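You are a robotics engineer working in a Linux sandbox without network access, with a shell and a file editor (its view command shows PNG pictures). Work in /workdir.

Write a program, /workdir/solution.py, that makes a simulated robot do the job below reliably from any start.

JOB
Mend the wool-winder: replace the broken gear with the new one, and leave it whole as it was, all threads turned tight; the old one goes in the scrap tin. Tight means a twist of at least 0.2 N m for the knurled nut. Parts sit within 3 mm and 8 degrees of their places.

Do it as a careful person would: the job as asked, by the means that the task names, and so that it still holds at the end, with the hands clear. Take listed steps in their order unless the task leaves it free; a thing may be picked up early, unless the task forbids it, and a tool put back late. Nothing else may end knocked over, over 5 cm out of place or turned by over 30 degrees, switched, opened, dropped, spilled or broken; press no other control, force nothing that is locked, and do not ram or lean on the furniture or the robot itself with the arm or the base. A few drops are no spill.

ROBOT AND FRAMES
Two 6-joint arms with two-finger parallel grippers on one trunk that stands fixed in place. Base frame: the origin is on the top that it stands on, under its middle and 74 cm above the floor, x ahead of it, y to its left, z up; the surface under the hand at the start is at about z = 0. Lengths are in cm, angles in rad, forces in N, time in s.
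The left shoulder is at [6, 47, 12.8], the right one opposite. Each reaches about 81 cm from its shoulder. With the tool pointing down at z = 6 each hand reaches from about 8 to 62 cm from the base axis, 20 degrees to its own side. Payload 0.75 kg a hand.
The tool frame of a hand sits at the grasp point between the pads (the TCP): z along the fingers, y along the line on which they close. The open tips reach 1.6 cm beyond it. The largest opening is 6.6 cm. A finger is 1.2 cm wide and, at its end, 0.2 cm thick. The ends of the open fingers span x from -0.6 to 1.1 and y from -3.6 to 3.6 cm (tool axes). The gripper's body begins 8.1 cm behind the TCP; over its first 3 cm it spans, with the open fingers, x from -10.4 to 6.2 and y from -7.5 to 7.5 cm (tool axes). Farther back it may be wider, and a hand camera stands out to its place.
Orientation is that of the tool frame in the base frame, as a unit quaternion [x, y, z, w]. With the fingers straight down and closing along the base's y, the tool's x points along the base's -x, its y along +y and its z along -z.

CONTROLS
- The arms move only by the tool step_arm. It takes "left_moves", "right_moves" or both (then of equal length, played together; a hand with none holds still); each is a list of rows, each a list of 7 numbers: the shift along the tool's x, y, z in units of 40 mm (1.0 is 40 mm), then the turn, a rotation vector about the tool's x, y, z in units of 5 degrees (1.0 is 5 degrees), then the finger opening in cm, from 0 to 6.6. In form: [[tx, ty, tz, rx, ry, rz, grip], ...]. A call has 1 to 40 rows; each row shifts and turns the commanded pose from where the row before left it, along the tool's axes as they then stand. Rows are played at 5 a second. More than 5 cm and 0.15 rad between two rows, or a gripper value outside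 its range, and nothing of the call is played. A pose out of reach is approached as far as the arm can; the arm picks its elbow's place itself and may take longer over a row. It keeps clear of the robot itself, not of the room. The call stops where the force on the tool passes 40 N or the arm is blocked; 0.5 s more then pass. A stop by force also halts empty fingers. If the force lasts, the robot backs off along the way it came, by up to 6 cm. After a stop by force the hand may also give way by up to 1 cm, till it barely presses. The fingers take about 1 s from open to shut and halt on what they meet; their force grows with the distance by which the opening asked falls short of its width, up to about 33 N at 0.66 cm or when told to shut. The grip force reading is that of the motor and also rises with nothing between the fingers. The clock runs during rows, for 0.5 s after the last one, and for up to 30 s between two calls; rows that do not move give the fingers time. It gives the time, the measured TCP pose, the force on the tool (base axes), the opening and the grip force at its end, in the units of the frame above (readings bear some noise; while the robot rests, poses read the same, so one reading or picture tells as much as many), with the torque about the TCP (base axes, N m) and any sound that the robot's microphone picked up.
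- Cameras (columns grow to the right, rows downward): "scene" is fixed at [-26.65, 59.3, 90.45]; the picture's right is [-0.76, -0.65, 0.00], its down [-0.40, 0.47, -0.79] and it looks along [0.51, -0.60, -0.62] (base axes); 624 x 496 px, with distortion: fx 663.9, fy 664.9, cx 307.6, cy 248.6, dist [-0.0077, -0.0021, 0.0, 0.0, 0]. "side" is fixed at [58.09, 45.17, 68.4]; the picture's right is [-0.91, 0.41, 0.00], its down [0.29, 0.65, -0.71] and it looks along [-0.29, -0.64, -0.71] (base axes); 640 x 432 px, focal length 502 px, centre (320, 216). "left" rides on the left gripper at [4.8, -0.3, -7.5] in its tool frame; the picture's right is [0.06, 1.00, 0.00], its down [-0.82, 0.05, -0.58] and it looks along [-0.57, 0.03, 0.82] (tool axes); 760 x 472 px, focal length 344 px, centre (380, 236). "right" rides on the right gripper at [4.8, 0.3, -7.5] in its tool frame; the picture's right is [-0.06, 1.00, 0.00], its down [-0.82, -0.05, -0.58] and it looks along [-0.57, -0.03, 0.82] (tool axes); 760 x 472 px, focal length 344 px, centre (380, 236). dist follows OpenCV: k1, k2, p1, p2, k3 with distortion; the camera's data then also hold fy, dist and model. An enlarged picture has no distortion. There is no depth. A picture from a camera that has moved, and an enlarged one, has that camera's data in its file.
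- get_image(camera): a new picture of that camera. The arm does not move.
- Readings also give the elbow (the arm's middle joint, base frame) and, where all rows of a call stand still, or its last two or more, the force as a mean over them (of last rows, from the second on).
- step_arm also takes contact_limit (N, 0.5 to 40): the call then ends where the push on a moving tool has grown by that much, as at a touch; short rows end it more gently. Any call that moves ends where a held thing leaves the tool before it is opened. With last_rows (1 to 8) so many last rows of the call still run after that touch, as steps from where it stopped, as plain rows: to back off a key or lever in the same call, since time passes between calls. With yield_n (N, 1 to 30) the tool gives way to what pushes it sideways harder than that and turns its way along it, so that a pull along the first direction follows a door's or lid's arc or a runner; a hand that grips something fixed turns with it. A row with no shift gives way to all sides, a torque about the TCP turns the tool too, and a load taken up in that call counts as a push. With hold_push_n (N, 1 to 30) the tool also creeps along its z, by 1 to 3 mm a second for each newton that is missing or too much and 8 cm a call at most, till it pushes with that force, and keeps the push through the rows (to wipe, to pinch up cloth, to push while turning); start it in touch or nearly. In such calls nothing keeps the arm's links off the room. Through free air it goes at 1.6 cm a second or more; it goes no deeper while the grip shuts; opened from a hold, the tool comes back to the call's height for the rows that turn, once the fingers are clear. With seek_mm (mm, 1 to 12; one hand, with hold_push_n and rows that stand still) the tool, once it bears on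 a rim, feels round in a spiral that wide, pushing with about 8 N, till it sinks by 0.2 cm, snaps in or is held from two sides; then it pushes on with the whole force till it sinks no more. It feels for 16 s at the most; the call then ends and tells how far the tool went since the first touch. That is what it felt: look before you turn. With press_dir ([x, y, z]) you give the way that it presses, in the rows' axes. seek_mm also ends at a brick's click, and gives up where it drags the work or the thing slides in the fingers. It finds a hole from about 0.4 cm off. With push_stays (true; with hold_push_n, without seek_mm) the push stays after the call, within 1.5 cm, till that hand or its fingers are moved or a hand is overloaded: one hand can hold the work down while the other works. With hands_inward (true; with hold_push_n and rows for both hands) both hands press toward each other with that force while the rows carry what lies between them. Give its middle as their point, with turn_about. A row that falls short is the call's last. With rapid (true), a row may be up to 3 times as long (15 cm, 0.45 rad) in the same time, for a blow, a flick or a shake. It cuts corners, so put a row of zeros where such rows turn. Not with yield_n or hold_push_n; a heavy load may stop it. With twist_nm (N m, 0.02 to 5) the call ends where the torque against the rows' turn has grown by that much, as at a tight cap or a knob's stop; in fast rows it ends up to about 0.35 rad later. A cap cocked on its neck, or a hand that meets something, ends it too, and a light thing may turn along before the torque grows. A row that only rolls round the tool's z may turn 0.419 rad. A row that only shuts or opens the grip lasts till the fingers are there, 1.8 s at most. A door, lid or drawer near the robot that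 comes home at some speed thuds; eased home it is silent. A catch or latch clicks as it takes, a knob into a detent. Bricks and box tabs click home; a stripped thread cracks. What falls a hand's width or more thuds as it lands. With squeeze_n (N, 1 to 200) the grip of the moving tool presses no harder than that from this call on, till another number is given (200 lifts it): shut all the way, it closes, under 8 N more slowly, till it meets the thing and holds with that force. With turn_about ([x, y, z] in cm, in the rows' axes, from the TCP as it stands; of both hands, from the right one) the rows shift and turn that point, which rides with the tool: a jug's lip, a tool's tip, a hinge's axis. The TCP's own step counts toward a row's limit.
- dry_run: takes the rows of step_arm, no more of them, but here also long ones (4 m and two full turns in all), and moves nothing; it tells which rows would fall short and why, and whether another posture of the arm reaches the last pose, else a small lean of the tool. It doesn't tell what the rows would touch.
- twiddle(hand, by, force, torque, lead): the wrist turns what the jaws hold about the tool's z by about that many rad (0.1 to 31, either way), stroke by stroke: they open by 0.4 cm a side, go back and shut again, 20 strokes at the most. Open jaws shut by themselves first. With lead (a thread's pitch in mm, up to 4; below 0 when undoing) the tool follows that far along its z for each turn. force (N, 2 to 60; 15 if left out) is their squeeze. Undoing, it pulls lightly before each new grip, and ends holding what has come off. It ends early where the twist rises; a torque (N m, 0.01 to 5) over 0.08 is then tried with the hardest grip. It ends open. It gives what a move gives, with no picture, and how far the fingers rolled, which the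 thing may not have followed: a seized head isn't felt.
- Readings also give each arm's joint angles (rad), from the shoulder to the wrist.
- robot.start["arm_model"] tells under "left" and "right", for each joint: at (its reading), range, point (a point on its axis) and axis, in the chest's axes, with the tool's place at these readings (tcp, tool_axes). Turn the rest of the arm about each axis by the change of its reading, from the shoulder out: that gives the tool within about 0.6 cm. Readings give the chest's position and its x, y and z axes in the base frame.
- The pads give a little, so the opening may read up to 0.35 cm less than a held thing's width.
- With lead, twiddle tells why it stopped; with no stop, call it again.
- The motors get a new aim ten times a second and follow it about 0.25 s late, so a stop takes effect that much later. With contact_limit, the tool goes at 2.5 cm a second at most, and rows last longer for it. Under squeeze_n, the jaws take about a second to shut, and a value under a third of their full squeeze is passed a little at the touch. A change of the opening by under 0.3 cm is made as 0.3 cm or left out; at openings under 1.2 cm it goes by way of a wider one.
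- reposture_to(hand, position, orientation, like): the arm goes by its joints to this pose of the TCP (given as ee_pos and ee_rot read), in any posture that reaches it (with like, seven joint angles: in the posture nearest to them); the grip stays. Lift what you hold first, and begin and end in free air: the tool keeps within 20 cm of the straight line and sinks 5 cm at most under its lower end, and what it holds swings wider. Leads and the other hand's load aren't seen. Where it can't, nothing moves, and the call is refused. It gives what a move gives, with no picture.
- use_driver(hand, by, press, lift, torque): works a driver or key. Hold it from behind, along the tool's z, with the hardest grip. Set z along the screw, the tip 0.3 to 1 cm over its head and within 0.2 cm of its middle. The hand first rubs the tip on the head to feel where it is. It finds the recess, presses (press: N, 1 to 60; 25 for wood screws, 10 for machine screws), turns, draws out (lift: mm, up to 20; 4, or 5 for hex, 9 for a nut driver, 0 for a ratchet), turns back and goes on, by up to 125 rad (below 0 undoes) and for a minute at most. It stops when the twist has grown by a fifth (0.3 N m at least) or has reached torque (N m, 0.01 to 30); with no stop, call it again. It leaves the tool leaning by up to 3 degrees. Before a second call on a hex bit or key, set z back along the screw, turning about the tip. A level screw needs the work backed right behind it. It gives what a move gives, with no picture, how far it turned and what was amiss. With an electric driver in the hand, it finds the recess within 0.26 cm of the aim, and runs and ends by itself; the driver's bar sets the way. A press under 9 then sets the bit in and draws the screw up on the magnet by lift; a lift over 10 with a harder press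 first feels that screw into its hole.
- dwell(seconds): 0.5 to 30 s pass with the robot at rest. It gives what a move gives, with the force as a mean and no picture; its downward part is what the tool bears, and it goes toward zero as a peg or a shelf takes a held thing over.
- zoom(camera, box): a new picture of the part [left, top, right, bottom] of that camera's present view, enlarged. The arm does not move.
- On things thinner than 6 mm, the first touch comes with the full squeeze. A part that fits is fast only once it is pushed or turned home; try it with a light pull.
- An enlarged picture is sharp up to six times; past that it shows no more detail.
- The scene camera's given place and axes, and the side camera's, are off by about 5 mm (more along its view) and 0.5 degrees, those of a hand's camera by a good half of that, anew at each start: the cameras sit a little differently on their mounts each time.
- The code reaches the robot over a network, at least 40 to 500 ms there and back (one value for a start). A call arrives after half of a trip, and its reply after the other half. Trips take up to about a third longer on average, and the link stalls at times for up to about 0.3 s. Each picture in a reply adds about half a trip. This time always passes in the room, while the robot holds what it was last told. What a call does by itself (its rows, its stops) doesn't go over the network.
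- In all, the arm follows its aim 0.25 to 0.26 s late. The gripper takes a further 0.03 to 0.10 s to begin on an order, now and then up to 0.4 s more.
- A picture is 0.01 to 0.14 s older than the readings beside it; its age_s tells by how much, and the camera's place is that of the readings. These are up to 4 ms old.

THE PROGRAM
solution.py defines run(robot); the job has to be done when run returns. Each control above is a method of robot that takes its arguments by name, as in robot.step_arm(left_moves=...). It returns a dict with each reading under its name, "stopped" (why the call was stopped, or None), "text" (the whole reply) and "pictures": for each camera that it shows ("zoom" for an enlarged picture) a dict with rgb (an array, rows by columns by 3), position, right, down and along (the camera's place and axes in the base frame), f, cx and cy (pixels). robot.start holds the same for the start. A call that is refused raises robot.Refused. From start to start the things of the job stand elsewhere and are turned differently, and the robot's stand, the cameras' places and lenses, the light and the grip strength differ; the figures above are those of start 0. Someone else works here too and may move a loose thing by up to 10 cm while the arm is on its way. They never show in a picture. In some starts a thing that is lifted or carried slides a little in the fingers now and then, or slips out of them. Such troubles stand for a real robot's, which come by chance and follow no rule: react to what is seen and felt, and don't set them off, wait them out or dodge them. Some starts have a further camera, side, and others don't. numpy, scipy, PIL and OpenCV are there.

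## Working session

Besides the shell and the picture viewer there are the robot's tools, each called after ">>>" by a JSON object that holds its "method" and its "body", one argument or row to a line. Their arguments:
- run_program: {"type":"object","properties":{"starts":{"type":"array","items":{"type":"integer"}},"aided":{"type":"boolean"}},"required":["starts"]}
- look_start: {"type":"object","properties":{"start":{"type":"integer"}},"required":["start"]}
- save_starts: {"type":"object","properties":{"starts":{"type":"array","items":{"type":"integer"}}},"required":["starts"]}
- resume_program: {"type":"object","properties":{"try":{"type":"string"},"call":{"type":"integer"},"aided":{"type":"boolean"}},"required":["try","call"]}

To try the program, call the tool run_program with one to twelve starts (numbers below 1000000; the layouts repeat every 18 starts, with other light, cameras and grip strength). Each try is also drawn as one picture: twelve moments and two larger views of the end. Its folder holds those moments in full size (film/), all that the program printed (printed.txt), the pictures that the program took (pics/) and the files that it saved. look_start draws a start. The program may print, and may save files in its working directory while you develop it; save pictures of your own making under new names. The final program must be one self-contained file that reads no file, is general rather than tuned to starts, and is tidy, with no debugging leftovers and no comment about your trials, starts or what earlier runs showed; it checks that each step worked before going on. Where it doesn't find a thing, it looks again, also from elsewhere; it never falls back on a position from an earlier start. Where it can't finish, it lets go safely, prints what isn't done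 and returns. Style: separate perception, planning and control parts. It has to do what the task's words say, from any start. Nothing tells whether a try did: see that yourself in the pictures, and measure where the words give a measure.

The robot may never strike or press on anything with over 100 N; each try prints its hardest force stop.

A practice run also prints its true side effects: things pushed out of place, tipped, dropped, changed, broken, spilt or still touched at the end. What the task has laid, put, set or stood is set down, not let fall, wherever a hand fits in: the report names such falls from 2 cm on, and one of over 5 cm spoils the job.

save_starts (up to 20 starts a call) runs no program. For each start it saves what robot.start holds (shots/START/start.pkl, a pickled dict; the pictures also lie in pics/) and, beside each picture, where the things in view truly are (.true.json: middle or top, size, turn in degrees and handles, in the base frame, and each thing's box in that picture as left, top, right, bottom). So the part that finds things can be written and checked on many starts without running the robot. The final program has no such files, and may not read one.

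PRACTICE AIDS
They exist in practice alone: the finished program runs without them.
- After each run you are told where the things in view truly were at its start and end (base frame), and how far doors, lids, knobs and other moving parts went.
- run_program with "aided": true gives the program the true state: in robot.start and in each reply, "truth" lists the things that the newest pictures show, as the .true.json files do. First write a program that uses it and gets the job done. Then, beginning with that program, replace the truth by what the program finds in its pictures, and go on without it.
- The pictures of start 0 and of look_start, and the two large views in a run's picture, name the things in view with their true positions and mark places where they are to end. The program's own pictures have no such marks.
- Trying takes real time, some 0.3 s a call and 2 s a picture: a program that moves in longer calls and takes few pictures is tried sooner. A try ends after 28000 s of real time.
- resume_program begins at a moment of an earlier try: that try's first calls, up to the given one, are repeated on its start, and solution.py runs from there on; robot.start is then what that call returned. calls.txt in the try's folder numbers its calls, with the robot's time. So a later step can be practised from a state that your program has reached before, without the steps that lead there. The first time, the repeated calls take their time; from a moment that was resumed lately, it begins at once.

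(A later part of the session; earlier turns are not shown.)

```bash
cd /workdir && cat src/z_job.py; cat dev/hooks.py; cat dev/t.py
```

```text
# ======================================================================================
# The job
# ======================================================================================

STEPS = [("cone", "board"), ("guide", "holder"), ("turntable", "board"), ("crank", "board"), ("crank's nut", "board"),
         ("guide's nut", "board"), ("bridge", "board"), ("broken gear", "tin"), ("new gear", "seat"), ("bridge", "seat"),
         ("crank's nut", "seat"), ("guide's nut", "seat"), ("crank's nut", "tight"), ("guide's nut", "tight"),
         ("guide", "seat"), ("crank", "seat"), ("turntable", "seat"), ("cone", "seat")]
WORDS = {"board": "take the {} off", "holder": "take the {} out", "tin": "put the {} in the scrap tin",
         "seat": "fit the {}", "tight": "tighten the {}"}


class Job:
    """Runs the steps in their order, and puts right what goes wrong on the way."""

    def __init__(self, robot):
        self.hands = Hands(robot)
        self.bench, self.arms, self.eyes = self.hands.bench, self.hands.arms, self.hands.eyes
        self.steps = list(STEPS)

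    def insist(self, action, *arguments):
        lost = None
        for attempt in range(12):
            try:
                if attempt:
                    self.recover(set_down=attempt % 3 == 0)
                if lost:
                    self.hands.hunt(lost)
                    lost = None
                return action(*arguments)
            except Trouble as trouble:
                print(f"Trouble: {trouble}.")
                lost = trouble.thing if isinstance(trouble, Lost) else lost
        raise Trouble("too many attempts have failed")

    def recover(self, set_down):
        """Bring the hands clear of what they touch. A part that is still held is kept, or set down to be taken anew."""
        for arm in sorted(self.hands.at_work, key=lambda arm: arm.gap):
            part = arm.load
            if part:
                part.pose = arm.pose @ arm.hold
            if part and not arm.holds():
                part.place = arm.load = None
            if arm.load and self.bench.socket(part, -0.25):
                arm.slide(-3.0, stride=0.4)
                self.hands.release(arm, self.bench.socket(part, 0.0))
            elif arm.load and room([part], self.bench.obstacles(), 1.5) < 1.5:
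                arm.relax()
                arm.slide(2.0, stride=0.7, force=8)
            elif not arm.load and room([hand_at(arm.pose, arm.gap)], self.bench.obstacles(), 1.5) < 1.5:
                if arm.grip < arm.gap - 0.5:
                    arm.relax()
                    arm.set_grip(min(OPEN, arm.gap + 1.0))
                arm.back_off()
        for arm in self.arms:
            if arm.load and set_down:
                self.put_held(arm, "board")

    def get_ready(self):
        for arm in self.arms:
            seen = arm.calibrate_mount()
            arm.travel(arm.chain.between(arm.pose, resting_pose(arm)))
            if not (seen or arm.calibrate_mount()):
                raise Trouble("a hand's camera does not show its fingers")
        self.hands.at_work.clear()
        self.eyes.survey()
        for arm in self.arms:
            self.hands.fly(arm, viewpoint(arm, self.bench.base.pose([-5.0, 0.0, 0.0]), 18))
            self.eyes.watch(arm, self.bench.base)
        self.hands.hunt(self.bench.parts["new gear"])
        reserve_room(self.bench, self.arms)

    def put_held(self, arm, place):
        grasp = Grasp(arm.hold.inv(), arm.grasp.width, arm.grasp.regular)
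        target = plan_for_held(self.bench, arm, self.hands.other(arm), arm.load, grasp, place)
        if not target:
            raise Trouble(f"there is no room for the {arm.load.name}")
        self.hands.put(arm, target)

    def plan(self, part, place):
        """The next move that brings a part nearer to a place."""
        self.bench.let_rest(part)
        loose, move = part.place in ("board", "astray"), None
        if not loose or part.place == "board" and len(part.tried) < 3:
            move = plan_move(self.bench, self.arms, part, place)
        if loose and not move:
            move = plan_rescue(self.bench, self.arms, part)
        if not move:
            self.bench.reserved.clear()
            raise Lost(part) if loose else Trouble(f"no arm can take the {part.name}")
        return move

    def bring(self, part, place):
        for _ in range(8):
            if part.place == place and (place != "seat" or self.bench.is_home(part)):
                return
            if part.place is None:
                self.hands.hunt(part)
            elif part.place == "hand":
                self.put_held(self.arms[self.arms[1].load is part], place)
            else:
                move = self.plan(part, place)
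                self.hands.take(part, move)
                self.hands.put(move.arm, move.target)
        raise Trouble(f"the {part.name} does not stay where it is put")

    def do_next_step(self):
        name, goal = self.steps[0]
        if goal == "tight":
            self.insist(self.hands.tighten, self.bench.parts[name])
        else:
            self.insist(self.bring, self.bench.parts[name], goal)
        self.steps.pop(0)

    def finish(self):
        """Let go of anything that is still held, and take the hands away."""
        if self.steps:
            self.recover(set_down=True)
        for arm in self.arms:
            arm.grip = arm.grip if arm.load else OPEN
            self.hands.rest(arm)


def run(robot):
    job = Job(robot)
    try:
        job.insist(job.get_ready)
        while job.steps:
            job.do_next_step()
    except Trouble as trouble:
        print(f"Giving up: {trouble}. Not done: " + "; ".join(WORDS[goal].format(name) for name, goal in job.steps))
    try:
        job.finish()
    except Trouble as trouble:
        print(f"The hands could not be cleared: {trouble}.")
    if not job.steps:
        print("The winder is mended.")
import pickle as _pk, time as _t, traceback as _tb
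np.set_printoptions(precision=2,suppress=True,linewidth=220)
CALLS=[0]; _LOG=open('log.txt','w'); VIEWS=[]; JOB=[None]
def log(*a): print('#%d'%CALLS[0],*a,file=_LOG,flush=True)
_call=Link.call
def _logged(self,name,**kw):
    CALLS[0]+=1; r=_call(self,name,**kw)
    extra=[l for l in r['text'].split('\n') if not any(l.startswith(k) for k in ('time:','left_','right_','chest ','left joints','right joints','taken','stops so far')) and l!=r['stopped']]
    if name not in('get_image','zoom') and (extra or r['stopped']): log('   !!',name,{k:v for k,v in kw.items() if 'moves' not in k},'|',r['stopped'],'|',' / '.join(extra))
    if r['stopped'] and 'left the tool' in r['stopped']:
        for arm in self.arms:
            if arm.load:
                log('SLIP',arm.load.name,'part at',(arm.pose@arm.hold).p,'hand',arm.pose.p)
                for cam in ('scene','side',arm.side):
                    if cam in self.robot.start['pictures']:
                        CALLS[0]+=1; self.robot.get_image(camera=cam) if 0 else _call(self,'get_image',camera=cam); W=true_base(self)
                        log('SLIP truth',cam,[(t['centre'],W and W.inv()(t['centre']),t['tilt']) for t in truth(self,TRUE[arm.load.name])])
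    return r
Link.call=_logged
TRUE={'cone':'winding cone','guide':'yarn guide','turntable':'push-on turntable','crank':'push-on crank',"crank's nut":'knurled nut',"guide's nut":'knurled nut','bridge':'bridge plate','broken gear':'broken gear','new gear':'new gear'}
def truth(link,name=None):
    T=[t for t in link.readings.get('truth',[]) if 'centre' in t]
    return T if name is None else [t for t in T if t['name']==name]
_REF={}
def true_base(link):
    T={t['name']:t for t in truth(link)}
    if 'winder base' in T:
        b=T['winder base']; c=np.array(b['centre']); k=(c[0],c[1],b['yaw'])
        if _REF.get('k')!=k:
            yaw=np.radians(b['yaw'])
            if 'large gear' in T and 'small gear' in T:
                d=np.array(T['small gear']['centre'])-T['large gear']['centre']; yaw+=np.clip(wrap(np.arctan2(d[1],d[0])-yaw),-.006,.006)
            _REF.update(k=k,W=flat(c[0],c[1],0,yaw))
        _REF['tilt']=b['tilt']
    return _REF.get('W')
def versus(link,bench,part,pose=None):
    W=true_base(link); T=truth(link,TRUE.get(getattr(part,'name',''),'scrap tin' if part is bench.tin else '-')); part=part.at(pose or part.pose)
    if W is None or not T: return ''
    M=bench.base.pose@W.inv(); mid=part.pose(part.middle); t=min(T,key=lambda t:np.linalg.norm(M(t['centre'])-mid))
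    return 'est-true %s true_in_W %s yaw %.0f/%.0f tilt %.0f/%s'%(bench.base.pose.R.T@(mid-M(t['centre'])),W.inv()(t['centre']),np.degrees(wrap(part.pose.yaw-bench.base.pose.yaw)),np.degrees(wrap(np.radians(t['yaw'])-W.yaw)),np.degrees(part.pose.lean),t['tilt'])
_FITS=[]
_fo=fit_outline
def fit_outline(*a,**k):
    f=_fo(*a,**k); _FITS.append(f); return f
def _q():
    s=' '.join('%.2f/%d'%(f.share,f.count) for f in _FITS[:7]); _FITS.clear(); return '['+s+']'
def _wrap(cls,name,after=None,before=None):
    f=getattr(cls,name)
    def g(self,*a,**k):
        if before: before(self,*a,**k)
        n=CALLS[0]
        try: r=f(self,*a,**k)
        except Trouble as t:
            if not getattr(t,'told',0): t.told=1; log('   TROUBLE in',name,t,_q())
            raise
        if after: after(self,r,n,*a,**k)
        return r
    setattr(cls,name,g)
def _moved(b):
    k=tuple(b.base.pose.p); r=_REF.get('b')!=k; _REF['b']=k; return r
def _pp(P): return (P.p,P.R)
def _keep(self,v,n,arm):
    b=self.bench; VIEWS.append(dict(n=CALLS[0],side=arm.side,gap=arm.gap,v=[v],load=arm.load and arm.load.name,first_hold=arm.first_hold and _pp(arm.first_hold),before=_pp(v.tool),mount=_pp(arm.mount),truth=truth(self.link),given=list(self.link.readings['pictures'][arm.side]['position'])))
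    if len(VIEWS)>1: _close(VIEWS[-2])
    _snap(b)
def _snap(b):
    if VIEWS and 'v' in VIEWS[-1]:
        d=VIEWS[-1]; v=d['v'][0]; d.update(camera=_pp(v.camera),tool=_pp(v.tool),parts={k:(_pp(p.pose),p.place) for k,p in b.parts.items()},fixed={k:_pp(getattr(b,k).pose) for k in('base','board','rails','leaflet','holder','tin')})
def _close(d): d.pop('v',None)
_al=Arm.look
def _look(self):
    v=_al(self); _FITS.clear(); _keep(JOB[0].eyes,v,0,self); return v
Arm.look=_look
_wrap(Eyes,'measure_load',lambda s,r,n,arm,v:(_snap(s.bench),log('   load',_q(),'hold',arm.hold.p,'d',arm.hold.p-arm.first_hold.p,'gap',arm.gap)))
_wrap(Eyes,'fix',lambda s,r,n,arm,v:(_snap(s.bench),log('   fix',arm.side[0],_q(),arm.misreading.rest[:3],np.degrees(arm.misreading.rest[3:]),np.degrees(arm.misreading.offsets[:6]).round(1),versus(s.link,s.bench,arm.load) if arm.load else '','base %s %.1f'%(s.bench.base.pose.p[:2],np.degrees(s.bench.base.pose.yaw)) if _moved(s.bench) else '','BASE TILT %s'%_REF['tilt'] if true_base(s.link) and _REF.get('tilt') else '')))
def _nm(b,t): return getattr(t,'name','tin' if t is b.tin else 'holder')
_wrap(Eyes,'locate',lambda s,r,n,v,t,*a,**k:log('   locate',_nm(s.bench,t),'%.2f'%r[1],_q()[:30],r[0].p,versus(s.link,s.bench,t,r[0])))
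_wrap(Eyes,'locate_tumbled',lambda s,r,n,v,t,*a,**k:(_q(),log('   tumbled',t.name,'%.2f'%r[1],r[0].p,versus(s.link,s.bench,t,r[0]),'cpu %.0f'%_t.process_time())))
_wrap(Eyes,'find',lambda s,r,n,*a:_snap(s.bench))
_wrap(Eyes,'watch',lambda s,r,n,*a:_snap(s.bench))
_wrap(Bench,'whereabouts',lambda s,r,n,p:log('  FOUND',p.name,r,p.pose.p,'lean %.0f'%np.degrees(p.pose.lean)))
_wrap(Eyes,'locate_on_seat',lambda s,r,n,v,t:(_snap(s.bench),log('   on_seat',t.name,r,_q(),'h %.2f'%s.bench.height(t),versus(s.link,s.bench,t))))
_wrap(Eyes,'read_mesh',lambda s,r,n,v:log('   mesh %.1f |%.2f|'%(np.degrees(s.bench.mesh()),abs(s.bench.mesh_votes)),[(t['name'][0],t['yaw']) for t in truth(s.link) if t['name'] in('large gear','small gear','winder base')]))
_wrap(Eyes,'survey',lambda s,r,n:log('survey',s.bench.base.pose.p,np.degrees(s.bench.base.pose.yaw),'gear',s.bench.parts['new gear'].pose.p))
_wrap(Arm,'calibrate_mount',lambda s,r,n:log('mount',s.side,r,_q(),s.mount.p-s.nominal_mount.p))
_wrap(Arm,'settle',lambda s,r,n,goal,*a,**k:CALLS[0]>n and log('   settle',CALLS[0]-n,s.miss(goal)[:3],'%.1fdeg'%np.degrees(np.linalg.norm(s.miss(goal)[3:]))))
_Z={}
_wrap(Arm,'slide',lambda s,r,n,d,*a,**k:log('   slide',s.side[0],'%.2f'%d,r,CALLS[0]-n,'moved',s.pose(s.focus)-_Z['p'],'push %.0f'%s.push,'F',s.force,'gap',s.gap),lambda s,*a,**k:_Z.update(p=s.pose(s.focus)))
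_wrap(Arm,'nudge',lambda s,r,n,*a,**k:s.push>4 and log('      push',s.side[0],'%.0f'%s.push,s.pose(s.focus)-_Z['q'],s.force),lambda s,*a,**k:_Z.update(q=s.pose(s.focus)))
_wrap(Arm,'wiggle',lambda s,r,n,*a:log('   wiggle',a,s.pose(s.focus)-_Z['p'],s.force),lambda s,*a,**k:_Z.update(p=s.pose(s.focus)))
_wrap(Arm,'roll_to',lambda s,r,n,*a,**k:log('   roll %.2f'%s.chain.posture(s.read())[2],r,'lag %.3f'%(s.chain.posture(s.read())[2]-s.roll),'twist %.2f'%s.twist,s.force,s.gap,s.reading('grasp_force')))
_wrap(Arm,'set_grip',lambda s,r,n,g,**k:log('   grip',g,s.gap,s.reading('grasp_force'),s.force))
_wrap(Arm,'travel',lambda s,r,n,route:log('   travel',s.side[0],route[-1].p,'top %.1f'%max(p.p[2] for p in route),'miss',s.pose.p-route[-1].p,'t',s.link.readings['time']))
_wrap(Hands,'take',None,lambda s,p,m:log(' take',p.name,'from',p.place,m.arm.side,'pitch %.0f'%np.degrees(np.arccos(np.clip(-m.grasp.R[2,2],-1,1))),'->',m.target.place,m.target.pose.p,'' if m.grasp.regular else 'ODD w%.1f aside %.1f pick %+.0f put %+.0f tilt %.0f'%(m.grasp.width,m.grasp.aside,_sl(p.pose@m.grasp),_sl(m.target.pose@m.grasp),np.degrees(m.target.pose.lean))))
def _sl(t): return np.degrees(slant(t))*np.sign(t.R[2,0])
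_wrap(Hands,'put',None,lambda s,a,t:log(' put',a.load.name,t.place))
for _n in('hunt','loosen','tighten','pull_off','release','line_up','reach_for','insert','grip','lift_nut'):
    _wrap(Hands,_n,None,(lambda nm:lambda s,*a,**k:log('  '+nm))(_n) if _n in('hunt','loosen','tighten','pull_off','release') else None)
class _P(_pk.Pickler):
    def persistent_id(self,o):
        if isinstance(o,type) and globals().get(o.__name__) is o and o.__module__==Pose.__module__: return o.__name__
        if isinstance(o,Link): return '@link'
def save(job,tag=''):
    _P(open('state_%d.pkl'%CALLS[0],'wb')).dump(job); log('== checkpoint',tag,'time',job.hands.link.readings['time'],'cpu %.0f'%_t.process_time(),'mem',__import__('resource').getrusage(0).ru_maxrss//1024); dump()
def load(robot,run,n):
    link=Link(robot)
    class U(_pk.Unpickler):
        def persistent_load(self,k): return link if k=='@link' else globals()[k]
    CALLS[0]=n; job=U(open('/workdir/runs/%s/state_%d.pkl'%(run,n),'rb')).load(); JOB[0]=job
    new=make_parts(); link.arms=list(job.arms)
    job.bench.board=Ground(BOARD,job.bench.board.pose)
    for a in job.arms: a.__dict__.setdefault('grasp',Grasp(Pose(),a.load.width if a.load else 1)); a.__dict__.setdefault('push',0.); a.__dict__.setdefault('strain',np.zeros(6))
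    for a in job.arms:
        if 'error' in a.__dict__: a.misreading=Misreading(a.chain); a.misreading.learn(a.fixed_at,a.__dict__.pop('error'),True)
    for k,p in job.bench.parts.items():
        keep={a:p.__dict__[a] for a in('pose','place','fast','tried') if a in p.__dict__}; p.__dict__.update(new[k].__dict__); p.fast=p.fast and keep['place']=='seat'; p.__dict__.update(keep)
    for k,solids in (('base',base_solids()),('tin',tin_solids()),('holder',HOLDER)):
        b=getattr(job.bench,k); b.__dict__.update(Body(solids,b.pose).__dict__)
    return job
def dump(): _pk.dump([{k:x for k,x in d.items() if k!='v'} for d in VIEWS],open('views.pkl','wb'))
def drive(job,count=99,patience=3):
    JOB[0]=job; seen=[0]; _rec=Job.recover
    def rec(self,*a,**k):
        seen[0]+=1; log('RECOVER',a,k); save(self,'recover')
        if seen[0]>patience: raise KeyboardInterrupt
        return _rec(self,*a,**k)
    Job.recover=rec
    try:
        if CALLS[0]==0: job.insist(job.get_ready); save(job,'ready')
        while job.steps and count:
            step=job.steps[0]; log('STEP',step); job.do_next_step(); save(job,str(step)); count-=1
        if not job.steps: job.finish(); print('finished')
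    except BaseException as e:
        log(_tb.format_exc()); print('ended at',job.steps[:1],repr(e))
    finally: dump(); print('calls',CALLS[0],'recoveries',seen[0])
DROP=dict(armed=False,names=(),rng=None,done=set())
_put=Hands.put; _play=Arm.play
def _dput(self,arm,target):
    key=(arm.load.name,len(JOB[0].steps))
    DROP['armed']=arm.load.name in DROP['names'] and arm.grasp.regular and key not in DROP['done'] and DROP['rng'].random()<DROP.get('p',1); DROP['done'].add(key)
    return _put(self,arm,target)
def _dplay(self,rows,end,**o):
    if DROP['armed'] and self.load and len(rows)>3:
        DROP['armed']=False; k=int(DROP['rng'].integers(min(4,len(rows)-2),max(min(len(rows)-1,10),3)+1)); rows=[list(r) for r in rows[:k+2]]; g=min(OPEN,self.gap+1.3)
        for r in rows[k-1:]: r[6]=g
        self.link.call('step_arm',**{self.side+'_moves':rows}); self.link.call('step_arm',**{self.side+'_moves':[self.row()]*2})
        for r in rows: self.command=self.command@Pose(np.array(r[:3])*4,rot(np.radians(np.array(r[3:6])*5)))
        self.link.call('get_image',camera='scene'); W=true_base(self.link)
        log('DROP',self.load.name,'row',k,'from',(self.pose@self.hold).p,[(t['centre'],W and W.inv()(t['centre']),t['tilt']) for t in truth(self.link,TRUE[self.load.name])])
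        raise Trouble('dropped on purpose')
    return _play(self,rows,end,**o)
Hands.put=_dput; Arm.play=_dplay
def drop_drive(job,names,count=99,patience=4,p=1,skip=()):
    JOB[0]=job; seen=[0]; _rec=Job.recover; st=job.hands.link.robot.start; out=[]
    DROP.update(names=names,p=p,rng=np.random.default_rng(int(abs(st['left_ee_pos'][0]*1000+st['right_ee_pos'][1]*77700))))
    def rec(self,*a,**k):
        seen[0]+=1; log('RECOVER',a,k); save(self,'recover')
        if seen[0]>patience: raise KeyboardInterrupt
        return _rec(self,*a,**k)
    Job.recover=rec; import builtins; pr=builtins.print
    globals()['print']=lambda *a,**k: pr(*a,**k) if 'file' in k else None
    try:
        if CALLS[0]==0: job.insist(job.get_ready); save(job,'ready')
        while job.steps and count:
            step=job.steps[0]; log('STEP',step); seen[0]=0; count-=1
            try: job.do_next_step(); out.append('%s:%d'%(step[0],seen[0]))
            except KeyboardInterrupt:
                out.append(step[0]+':FAIL'); log('STEPFAIL')
                if len(job.steps)<12 or job.bench.parts[step[0]].place=='seat': break
                for a in job.arms:
                    if a.load: a.set_grip(OPEN)
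                _rec(job,False); job.steps.pop(0)
            save(job,str(step))
        if not job.steps: job.finish(); out.append('finished')
    except BaseException as e:
        log(_tb.format_exc()); out.append(repr(e))
    finally: dump(); pr('calls',CALLS[0],*out)
def run(robot): drop_drive(Job(robot),list(TRUE),p=0.5)
```

```bash
cd /workdir && cat src/a_geom.py src/b_model.py
```

```text
import contextlib
import copy
import functools
import itertools

import cv2
import numpy as np
from scipy.spatial import cKDTree
from scipy.spatial.transform import Rotation

# ======================================================================================
# Geometry: rigid frames and simple convex solids (lengths in cm, angles in rad)
# ======================================================================================

UP = np.array([0.0, 0.0, 1.0])


def unit(v):
    v = np.asarray(v, float)
    return v / np.maximum(np.linalg.norm(v, axis=-1, keepdims=True), 1e-12)


def rot(vector):
    return cv2.Rodrigues(np.array(vector, float))[0]


def rot_z(angle):
    return rot([0.0, 0.0, angle])


def rotvec(matrix):
    return Rotation.from_matrix(matrix).as_rotvec()


def wrap(angle, period=2 * np.pi):
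    return (angle + period / 2) % period - period / 2


def circle(count):
    return np.arange(count) * 2 * np.pi / count


def angle_between(a, b):
    return np.arccos(np.clip((np.sum(a * b) - 1) / 2, -1, 1))


class Pose:
    """A rigid frame: x_outer = R @ x_inner + p."""

    def __init__(self, p=(0.0, 0.0, 0.0), R=None):
        self.p = np.array(p, float)
        self.R = np.eye(3) if R is None else np.array(R, float)

    def __matmul__(self, other):
        return Pose(self.R @ other.p + self.p, self.R @ other.R)

    def __call__(self, points):
        return np.asarray(points, float) @ self.R.T + self.p

    def inv(self):
        return Pose(-self.R.T @ self.p, self.R.T)

    def shifted(self, shift):
        return Pose(self.p + shift, self.R)

    def turned(self, vector, pivot):
        turn = rot(vector)
        return Pose(pivot + turn @ (self.p - pivot), turn @ self.R)

    @property
    def yaw(self):
        return np.arctan2(self.R[1, 0] - self.R[0, 1], self.R[0, 0] + self.R[1, 1])

    @property
    def lean(self):
        return np.arccos(np.clip(self.R[2, 2], -1, 1))


def flat(x, y, z, yaw=0.0):
    return Pose([x, y, z], rot_z(yaw))


def rim_outline(eye, core, tangent, face_a, face_b, radius, creases=False):
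    """Where an edge between two faces, rounded by radius, forms the outline seen from eye, or a crease within it."""
    sight = unit(core - eye)
    a, b = np.sum(face_a * sight, 1), np.sum(face_b * sight, 1)
    keep = (a * b < 0) | creases & (np.maximum(a, b) < -0.2)
    out = unit(np.cross(tangent, sight))
    out *= np.sign(np.sum(out * (face_a + face_b), 1))[:, None]
    bulge = np.where((a * b < 0)[:, None], out, unit(face_a + face_b))
    return (core + radius * bulge)[keep], out[keep]


class Round:
    """An upright cylinder or cone. Solids without colour or edges hide things, but their outline is not used."""

    def __init__(self, colour, z0, z1, r0, r1=None, at=(0.0, 0.0), bevel=0.0, edges=True):
        self.colour, self.z0, self.z1, self.bevel, self.edges = colour, z0, z1, bevel, edges
        self.r0, self.r1 = r0, r0 if r1 is None else r1
        self.at = np.array([at[0], at[1], 0.0])
        self.slope = (self.r1 - self.r0) / (z1 - z0)

    def outline(self, eye, spacing, creases):
        count = int(np.clip(2 * np.pi * max(self.r0, self.r1) / spacing, 24, 120))
        angle = circle(count)
        radial = np.c_[np.cos(angle), np.sin(angle), 0 * angle]
        tangent, side = np.cross(UP, radial), unit(radial - self.slope * UP)
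        found = []
        for z, r, way in ((self.z0, self.r0, -1), (self.z1, self.r1, 1)):
            core = self.at + (r - self.bevel) * radial + (z - way * self.bevel) * UP
            found.append(rim_outline(eye, core, tangent, side, 0 * side + way * UP, self.bevel, creases))
        offset = eye - self.at
        ratio = (self.r0 + self.slope * (eye[2] - self.z0)) / max(np.hypot(*offset[:2]), 1e-6)
        heights = np.arange(self.z0 + spacing / 2 + self.bevel, self.z1 - self.bevel, spacing)
        if abs(ratio) < 1 and len(heights):
            for way in (-1, 1):
                a = np.arctan2(offset[1], offset[0]) + way * np.arccos(ratio)
                radial = np.array([np.cos(a), np.sin(a), 0.0])
                radii = self.r0 + self.slope * (heights - self.z0)
                points = self.at + np.outer(radii, radial) + np.outer(heights, UP)
                found.append((points, 0 * points + unit(radial - self.slope * UP)))
        return [np.vstack(part) for part in zip(*found)]

    def hit(self, eye, rays):
        """Distance along each ray to this solid, or infinity."""
        o = eye - self.at
        r_eye, r_ray = self.r0 + self.slope * (o[2] - self.z0), self.slope * rays[:, 2]
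        a = rays[:, 0] ** 2 + rays[:, 1] ** 2 - r_ray ** 2
        b = rays[:, :2] @ o[:2] - r_eye * r_ray
        root = b * b - a * (o[:2] @ o[:2] - r_eye ** 2)
        with np.errstate(all="ignore"):
            t = (-b - np.sqrt(root)) / a
            z = o[2] + t * rays[:, 2]
            best = np.where((z >= self.z0) & (z <= self.z1) & (t > 0), t, np.inf)
            for z, r in ((self.z0, self.r0), (self.z1, self.r1)):
                t = (z - o[2]) / rays[:, 2]
                inside = np.hypot(o[0] + t * rays[:, 0], o[1] + t * rays[:, 1]) <= r
                best = np.where(inside & (t > 0), np.minimum(best, t), best)
        return best

    def distance(self, points):
        x, y, z = (points - self.at).T
        out = np.hypot(x, y) - self.r0 - self.slope * (np.clip(z, self.z0, self.z1) - self.z0)
        beyond = np.maximum(self.z0 - z, z - self.z1)
        return np.hypot(np.maximum(out, 0), np.maximum(beyond, 0)) + np.minimum(np.maximum(out, beyond), 0)

    def skin(self):
        angle, z = np.meshgrid(circle(12), np.linspace(self.z0, self.z1, int(self.z1 - self.z0) + 2))
        r = self.r0 + self.slope * (z - self.z0)
        return self.at + np.stack([r * np.cos(angle), r * np.sin(angle), z], -1).reshape(-1, 3)


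class Spot(Round):
    """A level disc on the face of another solid, such as the mouth of a hole."""

    def __init__(self, colour, z, r, at=(0.0, 0.0), edges=True):
        super().__init__(colour, z, z + 0.004, r, at=at, edges=edges)

    def outline(self, eye, spacing, creases):
        return super().outline(eye, spacing, False)


class Block:
    """A box along the axes of its body."""

    def __init__(self, colour, low, high, bevel=0.0, edges=True):
        self.colour, self.bevel, self.edges = colour, bevel, edges
        self.low, self.high = np.array(low, float), np.array(high, float)

    def outline(self, eye, spacing, creases):
        axes, ends = np.eye(3), (self.low + self.bevel, self.high - self.bevel)
        found = []
        for along in range(3):
            i, j = (along + 1) % 3, (along + 2) % 3
            steps = np.arange(ends[0][along] + spacing / 2, ends[1][along], spacing)
            for end_i in (0, 1):
                for end_j in (0, 1):
                    core = np.outer(steps, axes[along]) + ends[end_i][i] * axes[i] + ends[end_j][j] * axes[j]
                    found.append(rim_outline(eye, core, 0 * core + axes[along], 0 * core + (2 * end_i - 1) * axes[i],
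                                             0 * core + (2 * end_j - 1) * axes[j], self.bevel))
        return [np.vstack(part) for part in zip(*found)]

    def hit(self, eye, rays):
        with np.errstate(all="ignore"):
            a, b = (self.low - eye) / rays, (self.high - eye) / rays
        enter, leave = np.minimum(a, b).max(1), np.maximum(a, b).min(1)
        return np.where((enter <= leave) & (enter > 0), enter, np.inf)

    def distance(self, points):
        out = np.maximum(self.low - points, points - self.high)
        return np.linalg.norm(np.maximum(out, 0), axis=1) + np.minimum(out.max(1), 0)

    def skin(self):
        steps = [np.linspace(a, b, int((b - a) / 1.5) + 2) for a, b in zip(self.low, self.high)]
        points = np.stack(np.meshgrid(*steps), -1).reshape(-1, 3)
        return points[self.distance(points) > -1e-6]


class Body:
    """Solids that move together."""

    creases = False     # whether it is also known by the edges between its own faces

    def __init__(self, solids, pose=None):
        self.solids, self.pose = list(solids), pose or Pose()
        self.bulk = [solid for solid in self.solids if not isinstance(solid, Spot)]
        self.points = np.vstack([solid.skin() for solid in self.bulk])
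        self.middle = (self.points.min(0) + self.points.max(0)) / 2
        self.radius = np.linalg.norm(self.points - self.middle, axis=1).max()

    def at(self, pose):
        twin = copy.copy(self)
        twin.pose = pose
        return twin

    def skin(self):
        return self.pose(self.points)

    def distance(self, points):
        local = self.pose.inv()(points)
        return np.min([solid.distance(local) for solid in self.bulk], 0)

    def nearest(self, points, limit):
        """The least distance of any of the points, or limit if that is less."""
        points = points[np.linalg.norm(points - self.pose(self.middle), axis=1) < self.radius + limit]
        return min(limit, self.distance(points).min()) if len(points) else limit


class Ground(Body):
    """A body so broad that it is enough to test the points of other bodies against it."""

    def skin(self):
        return np.zeros((0, 3))


def moved(bodies, motion):
    return [body.at(motion @ body.pose) for body in bodies]


def apart(movers, things, limit):
    """The least distance from the movers to the things, or limit if that is less."""
    for mover in movers:
        skin = mover.skin()
        for thing in things:
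            if np.linalg.norm(mover.pose(mover.middle) - thing.pose(thing.middle)) < mover.radius + thing.radius + limit:
                limit = min(thing.nearest(skin, limit), mover.nearest(thing.skin(), limit))
    return limit


def room(movers, things, limit):
    """As apart, with the table among the things."""
    return apart(movers, things, min([limit] + [mover.skin()[:, 2].min() for mover in movers]))


def lying(body, R):
    """The pose of a body that is turned by R and rests on level ground, with its middle over the origin."""
    return Pose([*(-R @ body.middle)[:2], -np.min(body.points @ R[2])], R)


# ======================================================================================
# The things on the bench. The winder's frame has x along its base towards the yarn
# guide and z up from the table; each part's frame is at the foot of its own axis.
# ======================================================================================

BOARD_Z, BASE_TOP, GEAR_Z, GEAR_TOP, BRIDGE_TOP, HUB_TOP = 0.9, 2.5, 2.7, 3.9, 5.0, 6.7
NUT_X, LARGE_X, IDLER_X, SMALL_X, GUIDE_X, BRIDGE_X = (-12.0, 8.11), -7.11, -1.06, 3.19, 12.31, 0.1
NUT_FREE = 0.57          # how far above its seat a nut rests when it is off the thread
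TIN_AT, TIN_FLOOR, HOLDER_AT = (-22.5, 0.5), 0.4, (19.5, 1.0)


class Teeth:
    """The ring of teeth round a gear's top face."""

    def __init__(self, count, x, z):
        self.count, self.centre = count, np.array([x, 0.0, z])
        self.root, self.tip = 0.15 * count - 0.37, 0.15 * count + 0.25
        self.pitch = 2 * np.pi / count

    def solids(self, colour):
        x, _, z = self.centre
        return [Round("any", z - 1.2, z - 0.01, self.tip, at=(x, 0), edges=False), Spot(colour, z, self.root, (x, 0))]


IDLER_TEETH, LARGE_TEETH, SMALL_TEETH = Teeth(16, 0, 1.2), Teeth(24, LARGE_X, GEAR_TOP), Teeth(12, SMALL_X, GEAR_TOP)


def hub_solids(teeth):
    at = teeth.centre[:2]
    return [Round("slate", GEAR_TOP, HUB_TOP, 0.89, at=at, bevel=0.25), Round("steel", HUB_TOP, 7.5, 0.5, at=at),
            Round("steel", 7.5, 7.8, 0.5, 0.38, at=at)]


def base_solids():
    solids = [Block("green", (-14.5, -5.2, 1.5), (14.5, 5.2, BASE_TOP), bevel=0.45),
              Round("post", BASE_TOP, 4.2, 0.89, at=(GUIDE_X, 0)), Spot("hole", 4.2, 0.43, (GUIDE_X, 0)),
              Round("any", BASE_TOP, 4.9, 0.38, at=(IDLER_X, 0), edges=False)]
    for x in NUT_X:
        solids += [Round("post", BASE_TOP, 4.2, 0.79, at=(x, 0)), Round("steel", 4.2, 6.06, 0.3, at=(x, 0), bevel=0.1)]
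    for teeth in (LARGE_TEETH, SMALL_TEETH):
        solids += teeth.solids("slate") + hub_solids(teeth)
    return solids


def tin_solids():
    solids = [Block("steel", (-5, -5, 0), (5, 5, TIN_FLOOR), edges=False)]
    for way in (-1, 1):
        for order in (1, -1):
            for colour, half, z0, z1 in ((None, 5.0, 0.0, 2.7), ("steel", 3.9, 2.7, 2.8)):
                corners = np.sort([(way * 4.7, -half)[::order], (way * 5.0, half)[::order]], 0)
                solids.append(Block(colour, (*corners[0], z0), (*corners[1], z1)))
    return solids


BOARD = [Block("board", (-35.2, -25.2, BOARD_Z - 0.01), (35.2, 25.2, BOARD_Z)),
         Block("wood", (-36.0, -26.0, -2.0), (36.0, 26.0, BOARD_Z - 0.01), edges=False)]
RAILS = [Block("wood", (at - 0.5, -3.4, BOARD_Z), (at + 0.5, 2.6, BOARD_Z + 1)) for at in (-5, 7)]
LEAFLET = [Block("white", (-21.0, 0.0, -0.2), (21.0, 30.0, 0.0))]
LEAFLET_AT = Pose([0.0, 6.3, BOARD_Z], rot([1.08, 0.0, 0.0]))
HOLDER = [Round("wood", 0.0, 2.4, 1.3), Spot("hole", 2.4, 0.43)]
HOLDER_SEAT = 0.4


class Part(Body):
    """A part of the winder, with the measures for taking it and for putting it on its seat."""

    def __init__(self, name, solids, seat, entry, width, tips, handles, rights, rests, tumbles, clear=None, sides=24,
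                 pad=0.3, squeeze=200, fit="loose", teeth=None, grips=None, most_pitch=0.6):
        super().__init__(solids)
        self.name, self.fit, self.teeth = name, fit, teeth
        self.seat = Pose([seat[0], 0.0, seat[1]])
        self.entry = entry                # height above the seat at which it meets what it slides onto
        self.clear = clear or entry       # height above the seat at which it may move sideways
        self.rest = NUT_FREE if fit == "thread" else 0.0
        self.sides = sides                # the number of equal turns about its axis that leave it the same

        self.width, self.squeeze = width, squeeze
        self.tips, self.pad = tips, pad   # in its regular grasp: the finger tips' height, its axis along the tool's x
        self.grips = circle(sides) if grips is None else grips    # the turns at which the fingers can take it so
        self.most_pitch = most_pitch      # how far the tool may then lean

        self.rests = rests                # the turns from upright in which it can rest on level ground
        self.tumbles = tumbles            # further ones, in which it may lean on something
        self.handles = handles            # x, z, width and number of sides of the places by which it can then be taken
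        self.rights = rights              # the tilt from which it is sure to settle upright; None if it cannot stand

        self.fast = fit == "push"         # whether it has snapped onto its shaft
        self.place = "seat"               # or "board", "hand", "holder", "tin", "astray", or None while it is lost
        self.tried = []                   # the tool's orientations in which it has not been got hold of

    @property
    def creases(self):
        return self.place in (None, "astray")


def tilts(axis, degrees):
    return [np.radians(angle) * np.eye(3)[axis] for angle in degrees]


def make_parts():
    over, half_over = tilts(1, (30, 60, 80, 110, 150)), tilts(1, (25, 55))

    def bore(radius):
        return Spot("hole", -0.004, radius)

    def gear(name, colour):
        return Part(name, IDLER_TEETH.solids(colour) + [Spot("hole", 1.205, 0.43)], (IDLER_X, GEAR_Z), entry=2.2,
                    clear=5.2, width=5.25, tips=0.2, sides=16, squeeze=20, teeth=IDLER_TEETH, most_pitch=0.4,
                    handles=[(0, 0.7, 5.25, 16)], rights=0.8, rests=tilts(1, (0, 90)), tumbles=half_over)

    def nut(name, x):
        return Part(name, [Round("brass", 0, 1.29, 1.3), Spot("hole", 1.29, 0.32), bore(0.32)], (x, BRIDGE_TOP),
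                    entry=1.06, width=2.5, tips=0.25, pad=0.08, fit="thread", most_pitch=0.0,
                    handles=[(0, 0.7, 2.5, 24)], rights=0.8, rests=tilts(1, (0, 90)), tumbles=half_over)

    holes = [(IDLER_X, 0.47), (GUIDE_X, 0.45), (LARGE_X, 0.97), (SMALL_X, 0.97)] + [(x, 0.38) for x in NUT_X]
    bridge = [Block("cream", (-13.6, -1.6, 0), (13.6, 1.6, 0.8))]
    bridge += [Spot("hole", 0.8, r, (x - BRIDGE_X, 0)) for x, r in holes]
    guide = [Round("steel", 0, 2.0, 0.39), Round("steel", 2.0, 2.32, 0.78), Round("steel", 2.32, 5.97, 0.39),
             Round("blue", 5.97, 6.25, 0.9), Round("blue", 6.25, 7.0, 0.5, edges=False),
             Round("blue", 7.0, 8.6, 0.87, bevel=0.28)]
    crank = [Round("red", 0, 2.0, 1.28, bevel=0.28), Block("red", (-5.2, -0.78, 0), (0, 0.78, 0.8), bevel=0.16),
             Round("knob", 0.8, 2.15, 0.54, 0.89, at=(-4.4, 0)), Round("knob", 1.72, 3.6, 0.88, at=(-4.4, 0), bevel=0.43),
             bore(0.5)]
    cone = [Round("orange", 0, 6.97, 2.105, 1.56), Spot("hole", 6.97, 1.16), bore(1.16)]
    turntable = [Round("cream", 0, 1.0, 2.9), Round("cream", 1.0, 4.0, 1.05, bevel=0.3), bore(0.5)]
    parts = [
        Part("cone", cone, (SMALL_X, 7.7), entry=3.0, width=3.55, tips=3.7, squeeze=15,
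             handles=[(0, 4.7, 3.5, 24), (0, 5.8, 3.3, 24), (0, 3.2, 3.7, 24)], rights=0.3,
             rests=tilts(1, (0, 94.5, 180)), tumbles=over),
        Part("guide", guide, (GUIDE_X, 3.0), entry=2.0, width=1.65, tips=7.1,
             handles=[(0, 7.8, 1.65, 24), (0, 4.15, 0.75, 24), (0, 0.5, 0.75, 24)], rights=None,
             rests=tilts(1, [89]), tumbles=over[:4]),
        Part("turntable", turntable, (SMALL_X, HUB_TOP), entry=1.15, width=2.05, tips=1.6, grips=circle(12), fit="push",
             handles=[(0, 3.0, 2.05, 24), (0, 0.5, 5.75, 24)], rights=0.9, rests=tilts(1, (0, 124, 180)), tumbles=over),
        Part("crank", crank, (LARGE_X, HUB_TOP), entry=1.15, width=2.5, tips=0.25, sides=1, fit="push",
             grips=np.add.outer(circle(2), [-0.3, 0.0, 0.3]).ravel(),
             handles=[(-4.4, 2.7, 1.72, 24), (0, 1.2, 2.5, 24), (-2.5, 0.4, 1.55, 2)], rights=0.45,
             rests=tilts(0, (0, 90, -90)) + tilts(1, [160]),
             tumbles=tilts(0, (30, 60, 120, 150, -30, -60, -120, -150)) + tilts(1, (-30, 30, 60))),
        nut("crank's nut", NUT_X[0]), nut("guide's nut", NUT_X[1]),
        Part("bridge", bridge, (BRIDGE_X, 4.2), entry=2.5, clear=3.7, width=3.15, tips=0.1, sides=1, grips=circle(2),
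             most_pitch=0.4, handles=[(x, 0.4, 3.15, 2) for x in (0, -2.5, 2.5, -5, 5, -9, 9)], rights=0.0,
             rests=tilts(0, [0]), tumbles=tilts(1, (-22, -11, 11, 22)) + tilts(0, (-35, 35))),
        gear("broken gear", "yellow"), gear("new gear", "white")]
    return {part.name: part for part in parts}
```

```bash
cd /workdir && cat src/i_arm.py; cat src/d_fingers.py
```

```text
# ======================================================================================
# Control: one arm
# ======================================================================================

JOINT_SCATTER = np.array([1.3, 2.2, 2.0, 2.5, 2.0, 2.5]) / 1000
JOINT_LAG = np.array([[-4, -27, -10, -4, -4, -4], [4, 9, 10, 4, 4, 4]]) / 1000   # when turning back, and on
LAG_SPREAD = np.array([14, 40, 30, 14, 14, 14]) / 1000
JOINT_STIFFNESS = np.array([170, 265, 230, 60, 60, 16])     # N m / rad
SAG = 0.5
EXACT, FINE, ROUGH = (0.04, 0.1, 0.01), (0.06, 0.15, 0.01), (0.15, 0.3, 0.02)   # sideways, in height, in angle


def joints_to_move(jacobian, miss, within):
    """The joint turns that best remove a miss. Each joint that breaks free lands a little off, so few are used."""
    scale = 1 / np.array([within[0], within[0], within[1], within[2], within[2], within[2]])
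    weighted, wanted = jacobian * scale[:, None], miss * scale
    best, best_cost = np.zeros(6), np.inf
    for pattern in range(1, 64):
        used = np.array([pattern >> j & 1 for j in range(6)], bool)
        turns = np.zeros(6)
        turns[used] = np.linalg.lstsq(weighted[:, used], wanted, rcond=None)[0]
        cost = np.sum((weighted @ turns - wanted) ** 2) + np.sum((weighted * JOINT_SCATTER)[:, used] ** 2)
        if cost < best_cost:
            best, best_cost = turns, cost
    return best


def is_within(miss, within, factor=1.0):
    return np.all(np.array([np.hypot(*miss[:2]), abs(miss[2]), np.linalg.norm(miss[3:])]) < np.multiply(within, factor))


class Link:
    """The robot and its latest readings."""

    def __init__(self, robot):
        self.robot, self.readings, self.sounds, self.arms = robot, dict(robot.start), [], []

    def call(self, name, **arguments):
        try:
            reply = getattr(self.robot, name)(**arguments)
        except self.robot.Refused as refusal:
            raise Trouble(f"refused: {refusal}")
        self.readings.update(reply)
        self.sounds += str(reply.get("heard", "")).replace(",", " ").split()
        return reply


class Arm:
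    """Moves one hand to true poses, allowing for joint friction and for the error of its readings."""

    def __init__(self, link, side):
        self.link, self.side = link, side
        link.arms.append(self)
        start = link.robot.start
        self.chain = Chain(start["arm_model"][side], Pose(start["chest position"], np.transpose(start["chest axes"])))
        self.command, self.grip, self.lag = self.read(), OPEN, JOINT_LAG.copy()
        self.nominal_mount = self.read().inv() @ View(start["pictures"][side]).camera
        self.mount = self.nominal_mount
        self.misreading, self.fixed_at = Misreading(self.chain), None
        self.push, self.strain = 0.0, np.zeros(6)         # the force that it is told to push with, and the joints' share
        self.grasp = None                                 # the grasp that it last reached for
        self.load = self.hold = self.first_hold = None    # the part in the hand, and its pose in the tool's frame

    def reading(self, name):
        return self.link.readings[f"{self.side}_{name}"]

    @property
    def gap(self):
        return self.reading("finger_gap")

    @property
    def force(self):
        return np.array(self.reading("contact_force"))

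    @property
    def twist(self):
        """The torque with which the hand turns something clockwise."""
        return -self.read().R[:, 2] @ self.reading("ft_torque")

    def holds(self):
        return self.grip < self.gap and abs(self.gap - self.grasp.width) < 0.3 + 0.12 * self.grasp.width

    def read(self):
        return Pose(self.reading("ee_pos"), Rotation.from_quat(self.reading("ee_rot")).as_matrix())

    @property
    def pose(self):
        return self.as_true(self.read())

    def as_true(self, read):
        return displaced(read, self.misreading.at(read))

    def as_read(self, pose):
        return displaced(pose, -self.misreading.at(pose))

    def jacobian(self):
        return self.chain.jacobian(self.read())

    @property
    def focus(self):
        """The point in the tool's frame that has to be placed well."""
        return self.hold.p if self.load else PINCH

    def miss(self, goal):
        pose = self.pose
        return np.r_[goal(self.focus) - pose(self.focus), rotvec(goal.R @ pose.R.T)]

    def look(self):
        view = View(self.link.call("get_image", camera=self.side)["pictures"][self.side])
        view.read = view.camera @ self.nominal_mount.inv()
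        view.tool = self.as_true(view.read)
        view.camera = view.tool @ self.mount
        hide_fingers(view, view.tool, self.gap)
        return view

    def calibrate_mount(self):
        view = View(self.link.call("get_image", camera=self.side)["pictures"][self.side])
        self.mount, share = find_mount(view, self.nominal_mount, self.gap)
        return share > 0.6

    def doubt(self):
        """How far the hand may be from where it is thought to be."""
        if self.fixed_at is None:
            return 2.0
        change = difference(self.read(), self.fixed_at)
        return min(0.15 + 0.02 * np.linalg.norm(change[:3]) + 0.1 * np.linalg.norm(change[3:]), 0.6)

    def correct(self, view, motion, sure):
        """Take note that a picture was taken from a pose that differs by motion from the one believed."""
        view.camera, view.tool = motion @ view.camera, motion @ view.tool
        self.misreading.learn(view.read, difference(view.tool, view.read), sure)
        self.fixed_at = view.read
        if self.load:
            self.load.pose = view.screens[-1].pose = view.tool @ self.hold

    def play(self, rows, end, **options):
        """Play rows that bring the commanded pose to end. Tells whether they were stopped by the twist."""
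        for first in range(0, len(rows), 40):
            reply = self.link.call("step_arm", **{self.side + "_moves": rows[first:first + 40]}, **options)
            if reply["stopped"] or "out of reach" in reply["text"]:
                for arm in self.link.arms if reply["stopped"] else [self]:
                    arm.command, arm.push, arm.strain = arm.read(), 0.0, np.zeros(6)
                if reply["stopped"] and "twist_nm" in options:
                    return True
                raise Trouble(reply["stopped"] or "a pose is out of reach")
        self.command = end
        return False

    def row(self, shift=(0, 0, 0), turn=(0, 0, 0)):
        return [*(float(s) / 4 for s in shift), *(float(t) / 5 for t in np.degrees(turn)), float(self.grip)]

    def send(self, commands, step):
        rows, at = [], self.command
        for command in commands:
            turn = rotvec(at.R.T @ command.R)
            count = int(np.ceil(max(np.linalg.norm(command.p - at.p) / step, np.linalg.norm(turn) / 0.145) - 1e-6))
            rows += [self.row((at.R @ rot(turn * k / count)).T @ (command.p - at.p) / count, turn / count)
                     for k in range(count)]
            at = command
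        self.play(rows or [self.row()], at)

    def travel(self, route):
        self.push, self.strain = 0.0, np.zeros(6)
        self.send([self.as_read(pose).shifted(SAG * UP) for pose in route], step=3.2)

    def nudge(self, goal, within=FINE, step=0.8, free=True, push=(0.0, 0.0, 0.0)):
        """A short straight move, with each joint commanded past its goal by what its friction holds back.

        For a push, the joints are also strained so that no sideways force comes with it.
        """
        start, jacobian = self.read(), self.jacobian()
        at_focus = jacobian + np.r_[np.cross(jacobian[3:].T, start.R @ self.focus).T, np.zeros((3, 6))]
        needed = joints_to_move(at_focus, self.miss(goal), within)
        ahead, middle = np.linalg.solve(jacobian, difference(self.command, start)) - self.strain, self.lag.mean(0)
        still = middle + 0.6 * (np.clip(ahead, *self.lag) - middle)
        lead = np.where(needed == 0, still, np.where(needed > 0, self.lag[1], self.lag[0]))
        self.push, self.strain = np.linalg.norm(push), push @ at_focus[:3] / 100 / JOINT_STIFFNESS
        commands = [displaced(start, jacobian @ (needed + lead + self.strain))]
        if free and np.linalg.norm((jacobian @ needed)[:3]) > 0.6:
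            commands.insert(0, displaced(start, jacobian @ (middle + 0.8 * (lead - middle))))
        self.send(commands, step)
        if free:
            ahead = np.linalg.solve(self.jacobian(), difference(self.command, self.read()))
            for j in np.flatnonzero(needed):
                way = int(needed[j] > 0)
                change = np.clip(ahead[j] - self.lag[way, j], -0.02, 0.02)
                self.lag[way, j] += 0.4 * change
                self.lag[:, j] += 0.15 * change
            self.lag = np.clip(self.lag, JOINT_LAG - LAG_SPREAD, JOINT_LAG + LAG_SPREAD)

    def settle(self, goal, within=FINE, tries=6):
        """Nudge through free air until the hand is close to a pose."""
        for attempt in range(tries):
            if is_within(self.miss(goal), within, 1 + 0.08 * attempt):
                return
            self.nudge(goal, within)

    def relax(self):
        """Stop pushing on whatever the hand touches."""
        self.push, self.strain = 0.0, np.zeros(6)
        self.send([displaced(self.read(), self.jacobian() @ self.lag.mean(0))], step=1.0)

    def back_off(self):
        """Leave what the fingers touch or stand round, going back along them."""
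        self.relax()
        lifted = self.pose.shifted(0.7 * UP)
        self.travel([lifted, within_reach(self, backed_off(lifted, BACK_OFF - 1))])

    def slide(self, distance, stride, force=4, line=None, resume=False, sound=None, along=UP):
        """Go straight up or along a way, or against it for a negative distance. Tells whether the hand got there, or
        the sound was heard.

        While it is free it keeps to line. Where it is held back it gives way sideways and pushes, up to force.
        """
        way, push, R = np.copysign(1.0, distance) * along, self.push * resume, (line or self.pose).R
        end = way @ self.pose(self.focus) + abs(distance)
        self.link.sounds.clear()
        for _ in range(40):
            at = self.pose(self.focus)
            if end - way @ at < 0.1:
                return True
            lead, start = min(end - way @ at, 0.2 if push else stride), line(self.focus) if line and not push else at
            aim = start + (way @ (at - start) + lead) * way
            try:
                self.nudge(Pose(aim - R @ self.focus, R), (0.06, 0.08, 0.012), free=False, push=push * way)
            except Trouble:
                if sound not in self.link.sounds:
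                    raise
            gain, felt = way @ (self.pose(self.focus) - at), np.linalg.norm(self.force)
            if sound in self.link.sounds:
                return True
            if gain > max(0.35 * lead, 0.15):
                push = max(push - 10 * max(gain - 0.2, 0), 0.0)
            elif felt > 35 or push >= force + 6 * (-way @ self.force < force + 3):
                break
            else:
                push += 4 if 0 < push < force - 4 and felt < 22 else 2
        return False

    def wiggle(self, radius, twist):
        """Circle the command sideways, and rock it about the vertical, keeping up the push."""
        middle, about = self.command, self.command(self.focus)
        ring = [middle.turned(twist * np.sin(angle) * UP, about).shifted(radius * rot_z(angle)[:, 0])
                for angle in circle(8)]
        self.send(ring + [middle], step=1.0)

    @property
    def roll(self):
        return self.chain.posture(self.command)[2]

    def roll_to(self, roll, per_row=0.41, **options):
        """Turn the last joint alone. Tells whether the twist stopped it."""
        turn = self.roll - roll
        count = max(1, int(np.ceil(abs(turn) / per_row)))
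        return self.play([self.row(turn=(0, 0, turn / count))] * count, self.command @ flat(0, 0, 0, turn), **options)

    def set_grip(self, gap, **options):
        self.grip = gap
        self.play([self.row()], self.command, **options)


class Finger:
    """The outline of one finger in the tool's frame; way is the side of the tool's y that it is on."""

    colour, edges = "black", True

    def __init__(self, gap, way):
        def point(x, y, z):
            return np.array([x, way * (gap / 2 + y), z])

        self.way = way
        self.ridge = point(0.874, 0.242, 1.6), point(1.804, 2.216, -3.0)
        self.end = point(0.874, 0.0, 1.6), point(-0.094, 0.0, 1.6)
        self.heel = point(-0.094, 0.0, 1.6), point(-2.136, 0.567, -4.0)
        self.rest = [point(-3.2, 0.86, -7.0), point(0.0, 9.0, -7.0), point(3.07, 9.0, -5.0), point(3.07, 1.6, -5.0),
                     point(1.804, 2.216, -3.0)]

    def skin(self):
        """The corners of the patch that the finger hides from the hand's camera."""
        return np.array([self.ridge[0], self.end[0], self.heel[0], *self.rest])

    def outline(self, eye, spacing, creases):
        points, out = [], []
        for (a, b), first, last, count, way in ((self.ridge, 0.05, 0.6, 30, (1, self.way, 0)),
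                                                (self.end, 0.2, 0.85, 10, (0, -self.way, 0)),
                                                (self.heel, 0.04, 0.85, 36, (0, -self.way, 0))):
            line = a + np.outer(np.linspace(first, last, count), b - a)
            normal = unit(np.cross(b - a, line - eye))
            points.append(line)
            out.append(normal * np.sign(normal @ way)[:, None])
        return np.vstack(points), np.vstack(out)

    def hit(self, eye, rays):
        return np.full(len(rays), np.inf)


def find_mount(view, nominal, gap):
    """Where the camera truly sits in the tool's frame, from the outline of the open fingers."""
    view.camera = nominal
    fingers, slack = [Body([Finger(gap, -1), Finger(gap, 1)])], (0.3, 0.2, 0.45, 0.004, 0.004, 0.004)
    fits = [fit_outline(view, fingers, [], slack, nominal.p, (reach, 16, 10, 6, 3, 2), behind="any")
            for reach in (30, 18, 45)]
    best = max(fits, key=lambda fit: fit.share)
    return best.motion.inv() @ nominal, best.share


def hide_fingers(view, tool, gap):
    mask = np.zeros(view.hidden.shape, np.uint8)
    for way in (-1, 1):
        cv2.fillPoly(mask, [np.round(view.pixels(tool(Finger(gap, way).skin()))).astype(np.int32)], 1)
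    view.hidden = cv2.dilate(mask, np.ones((9, 9), np.uint8)) > 0
```

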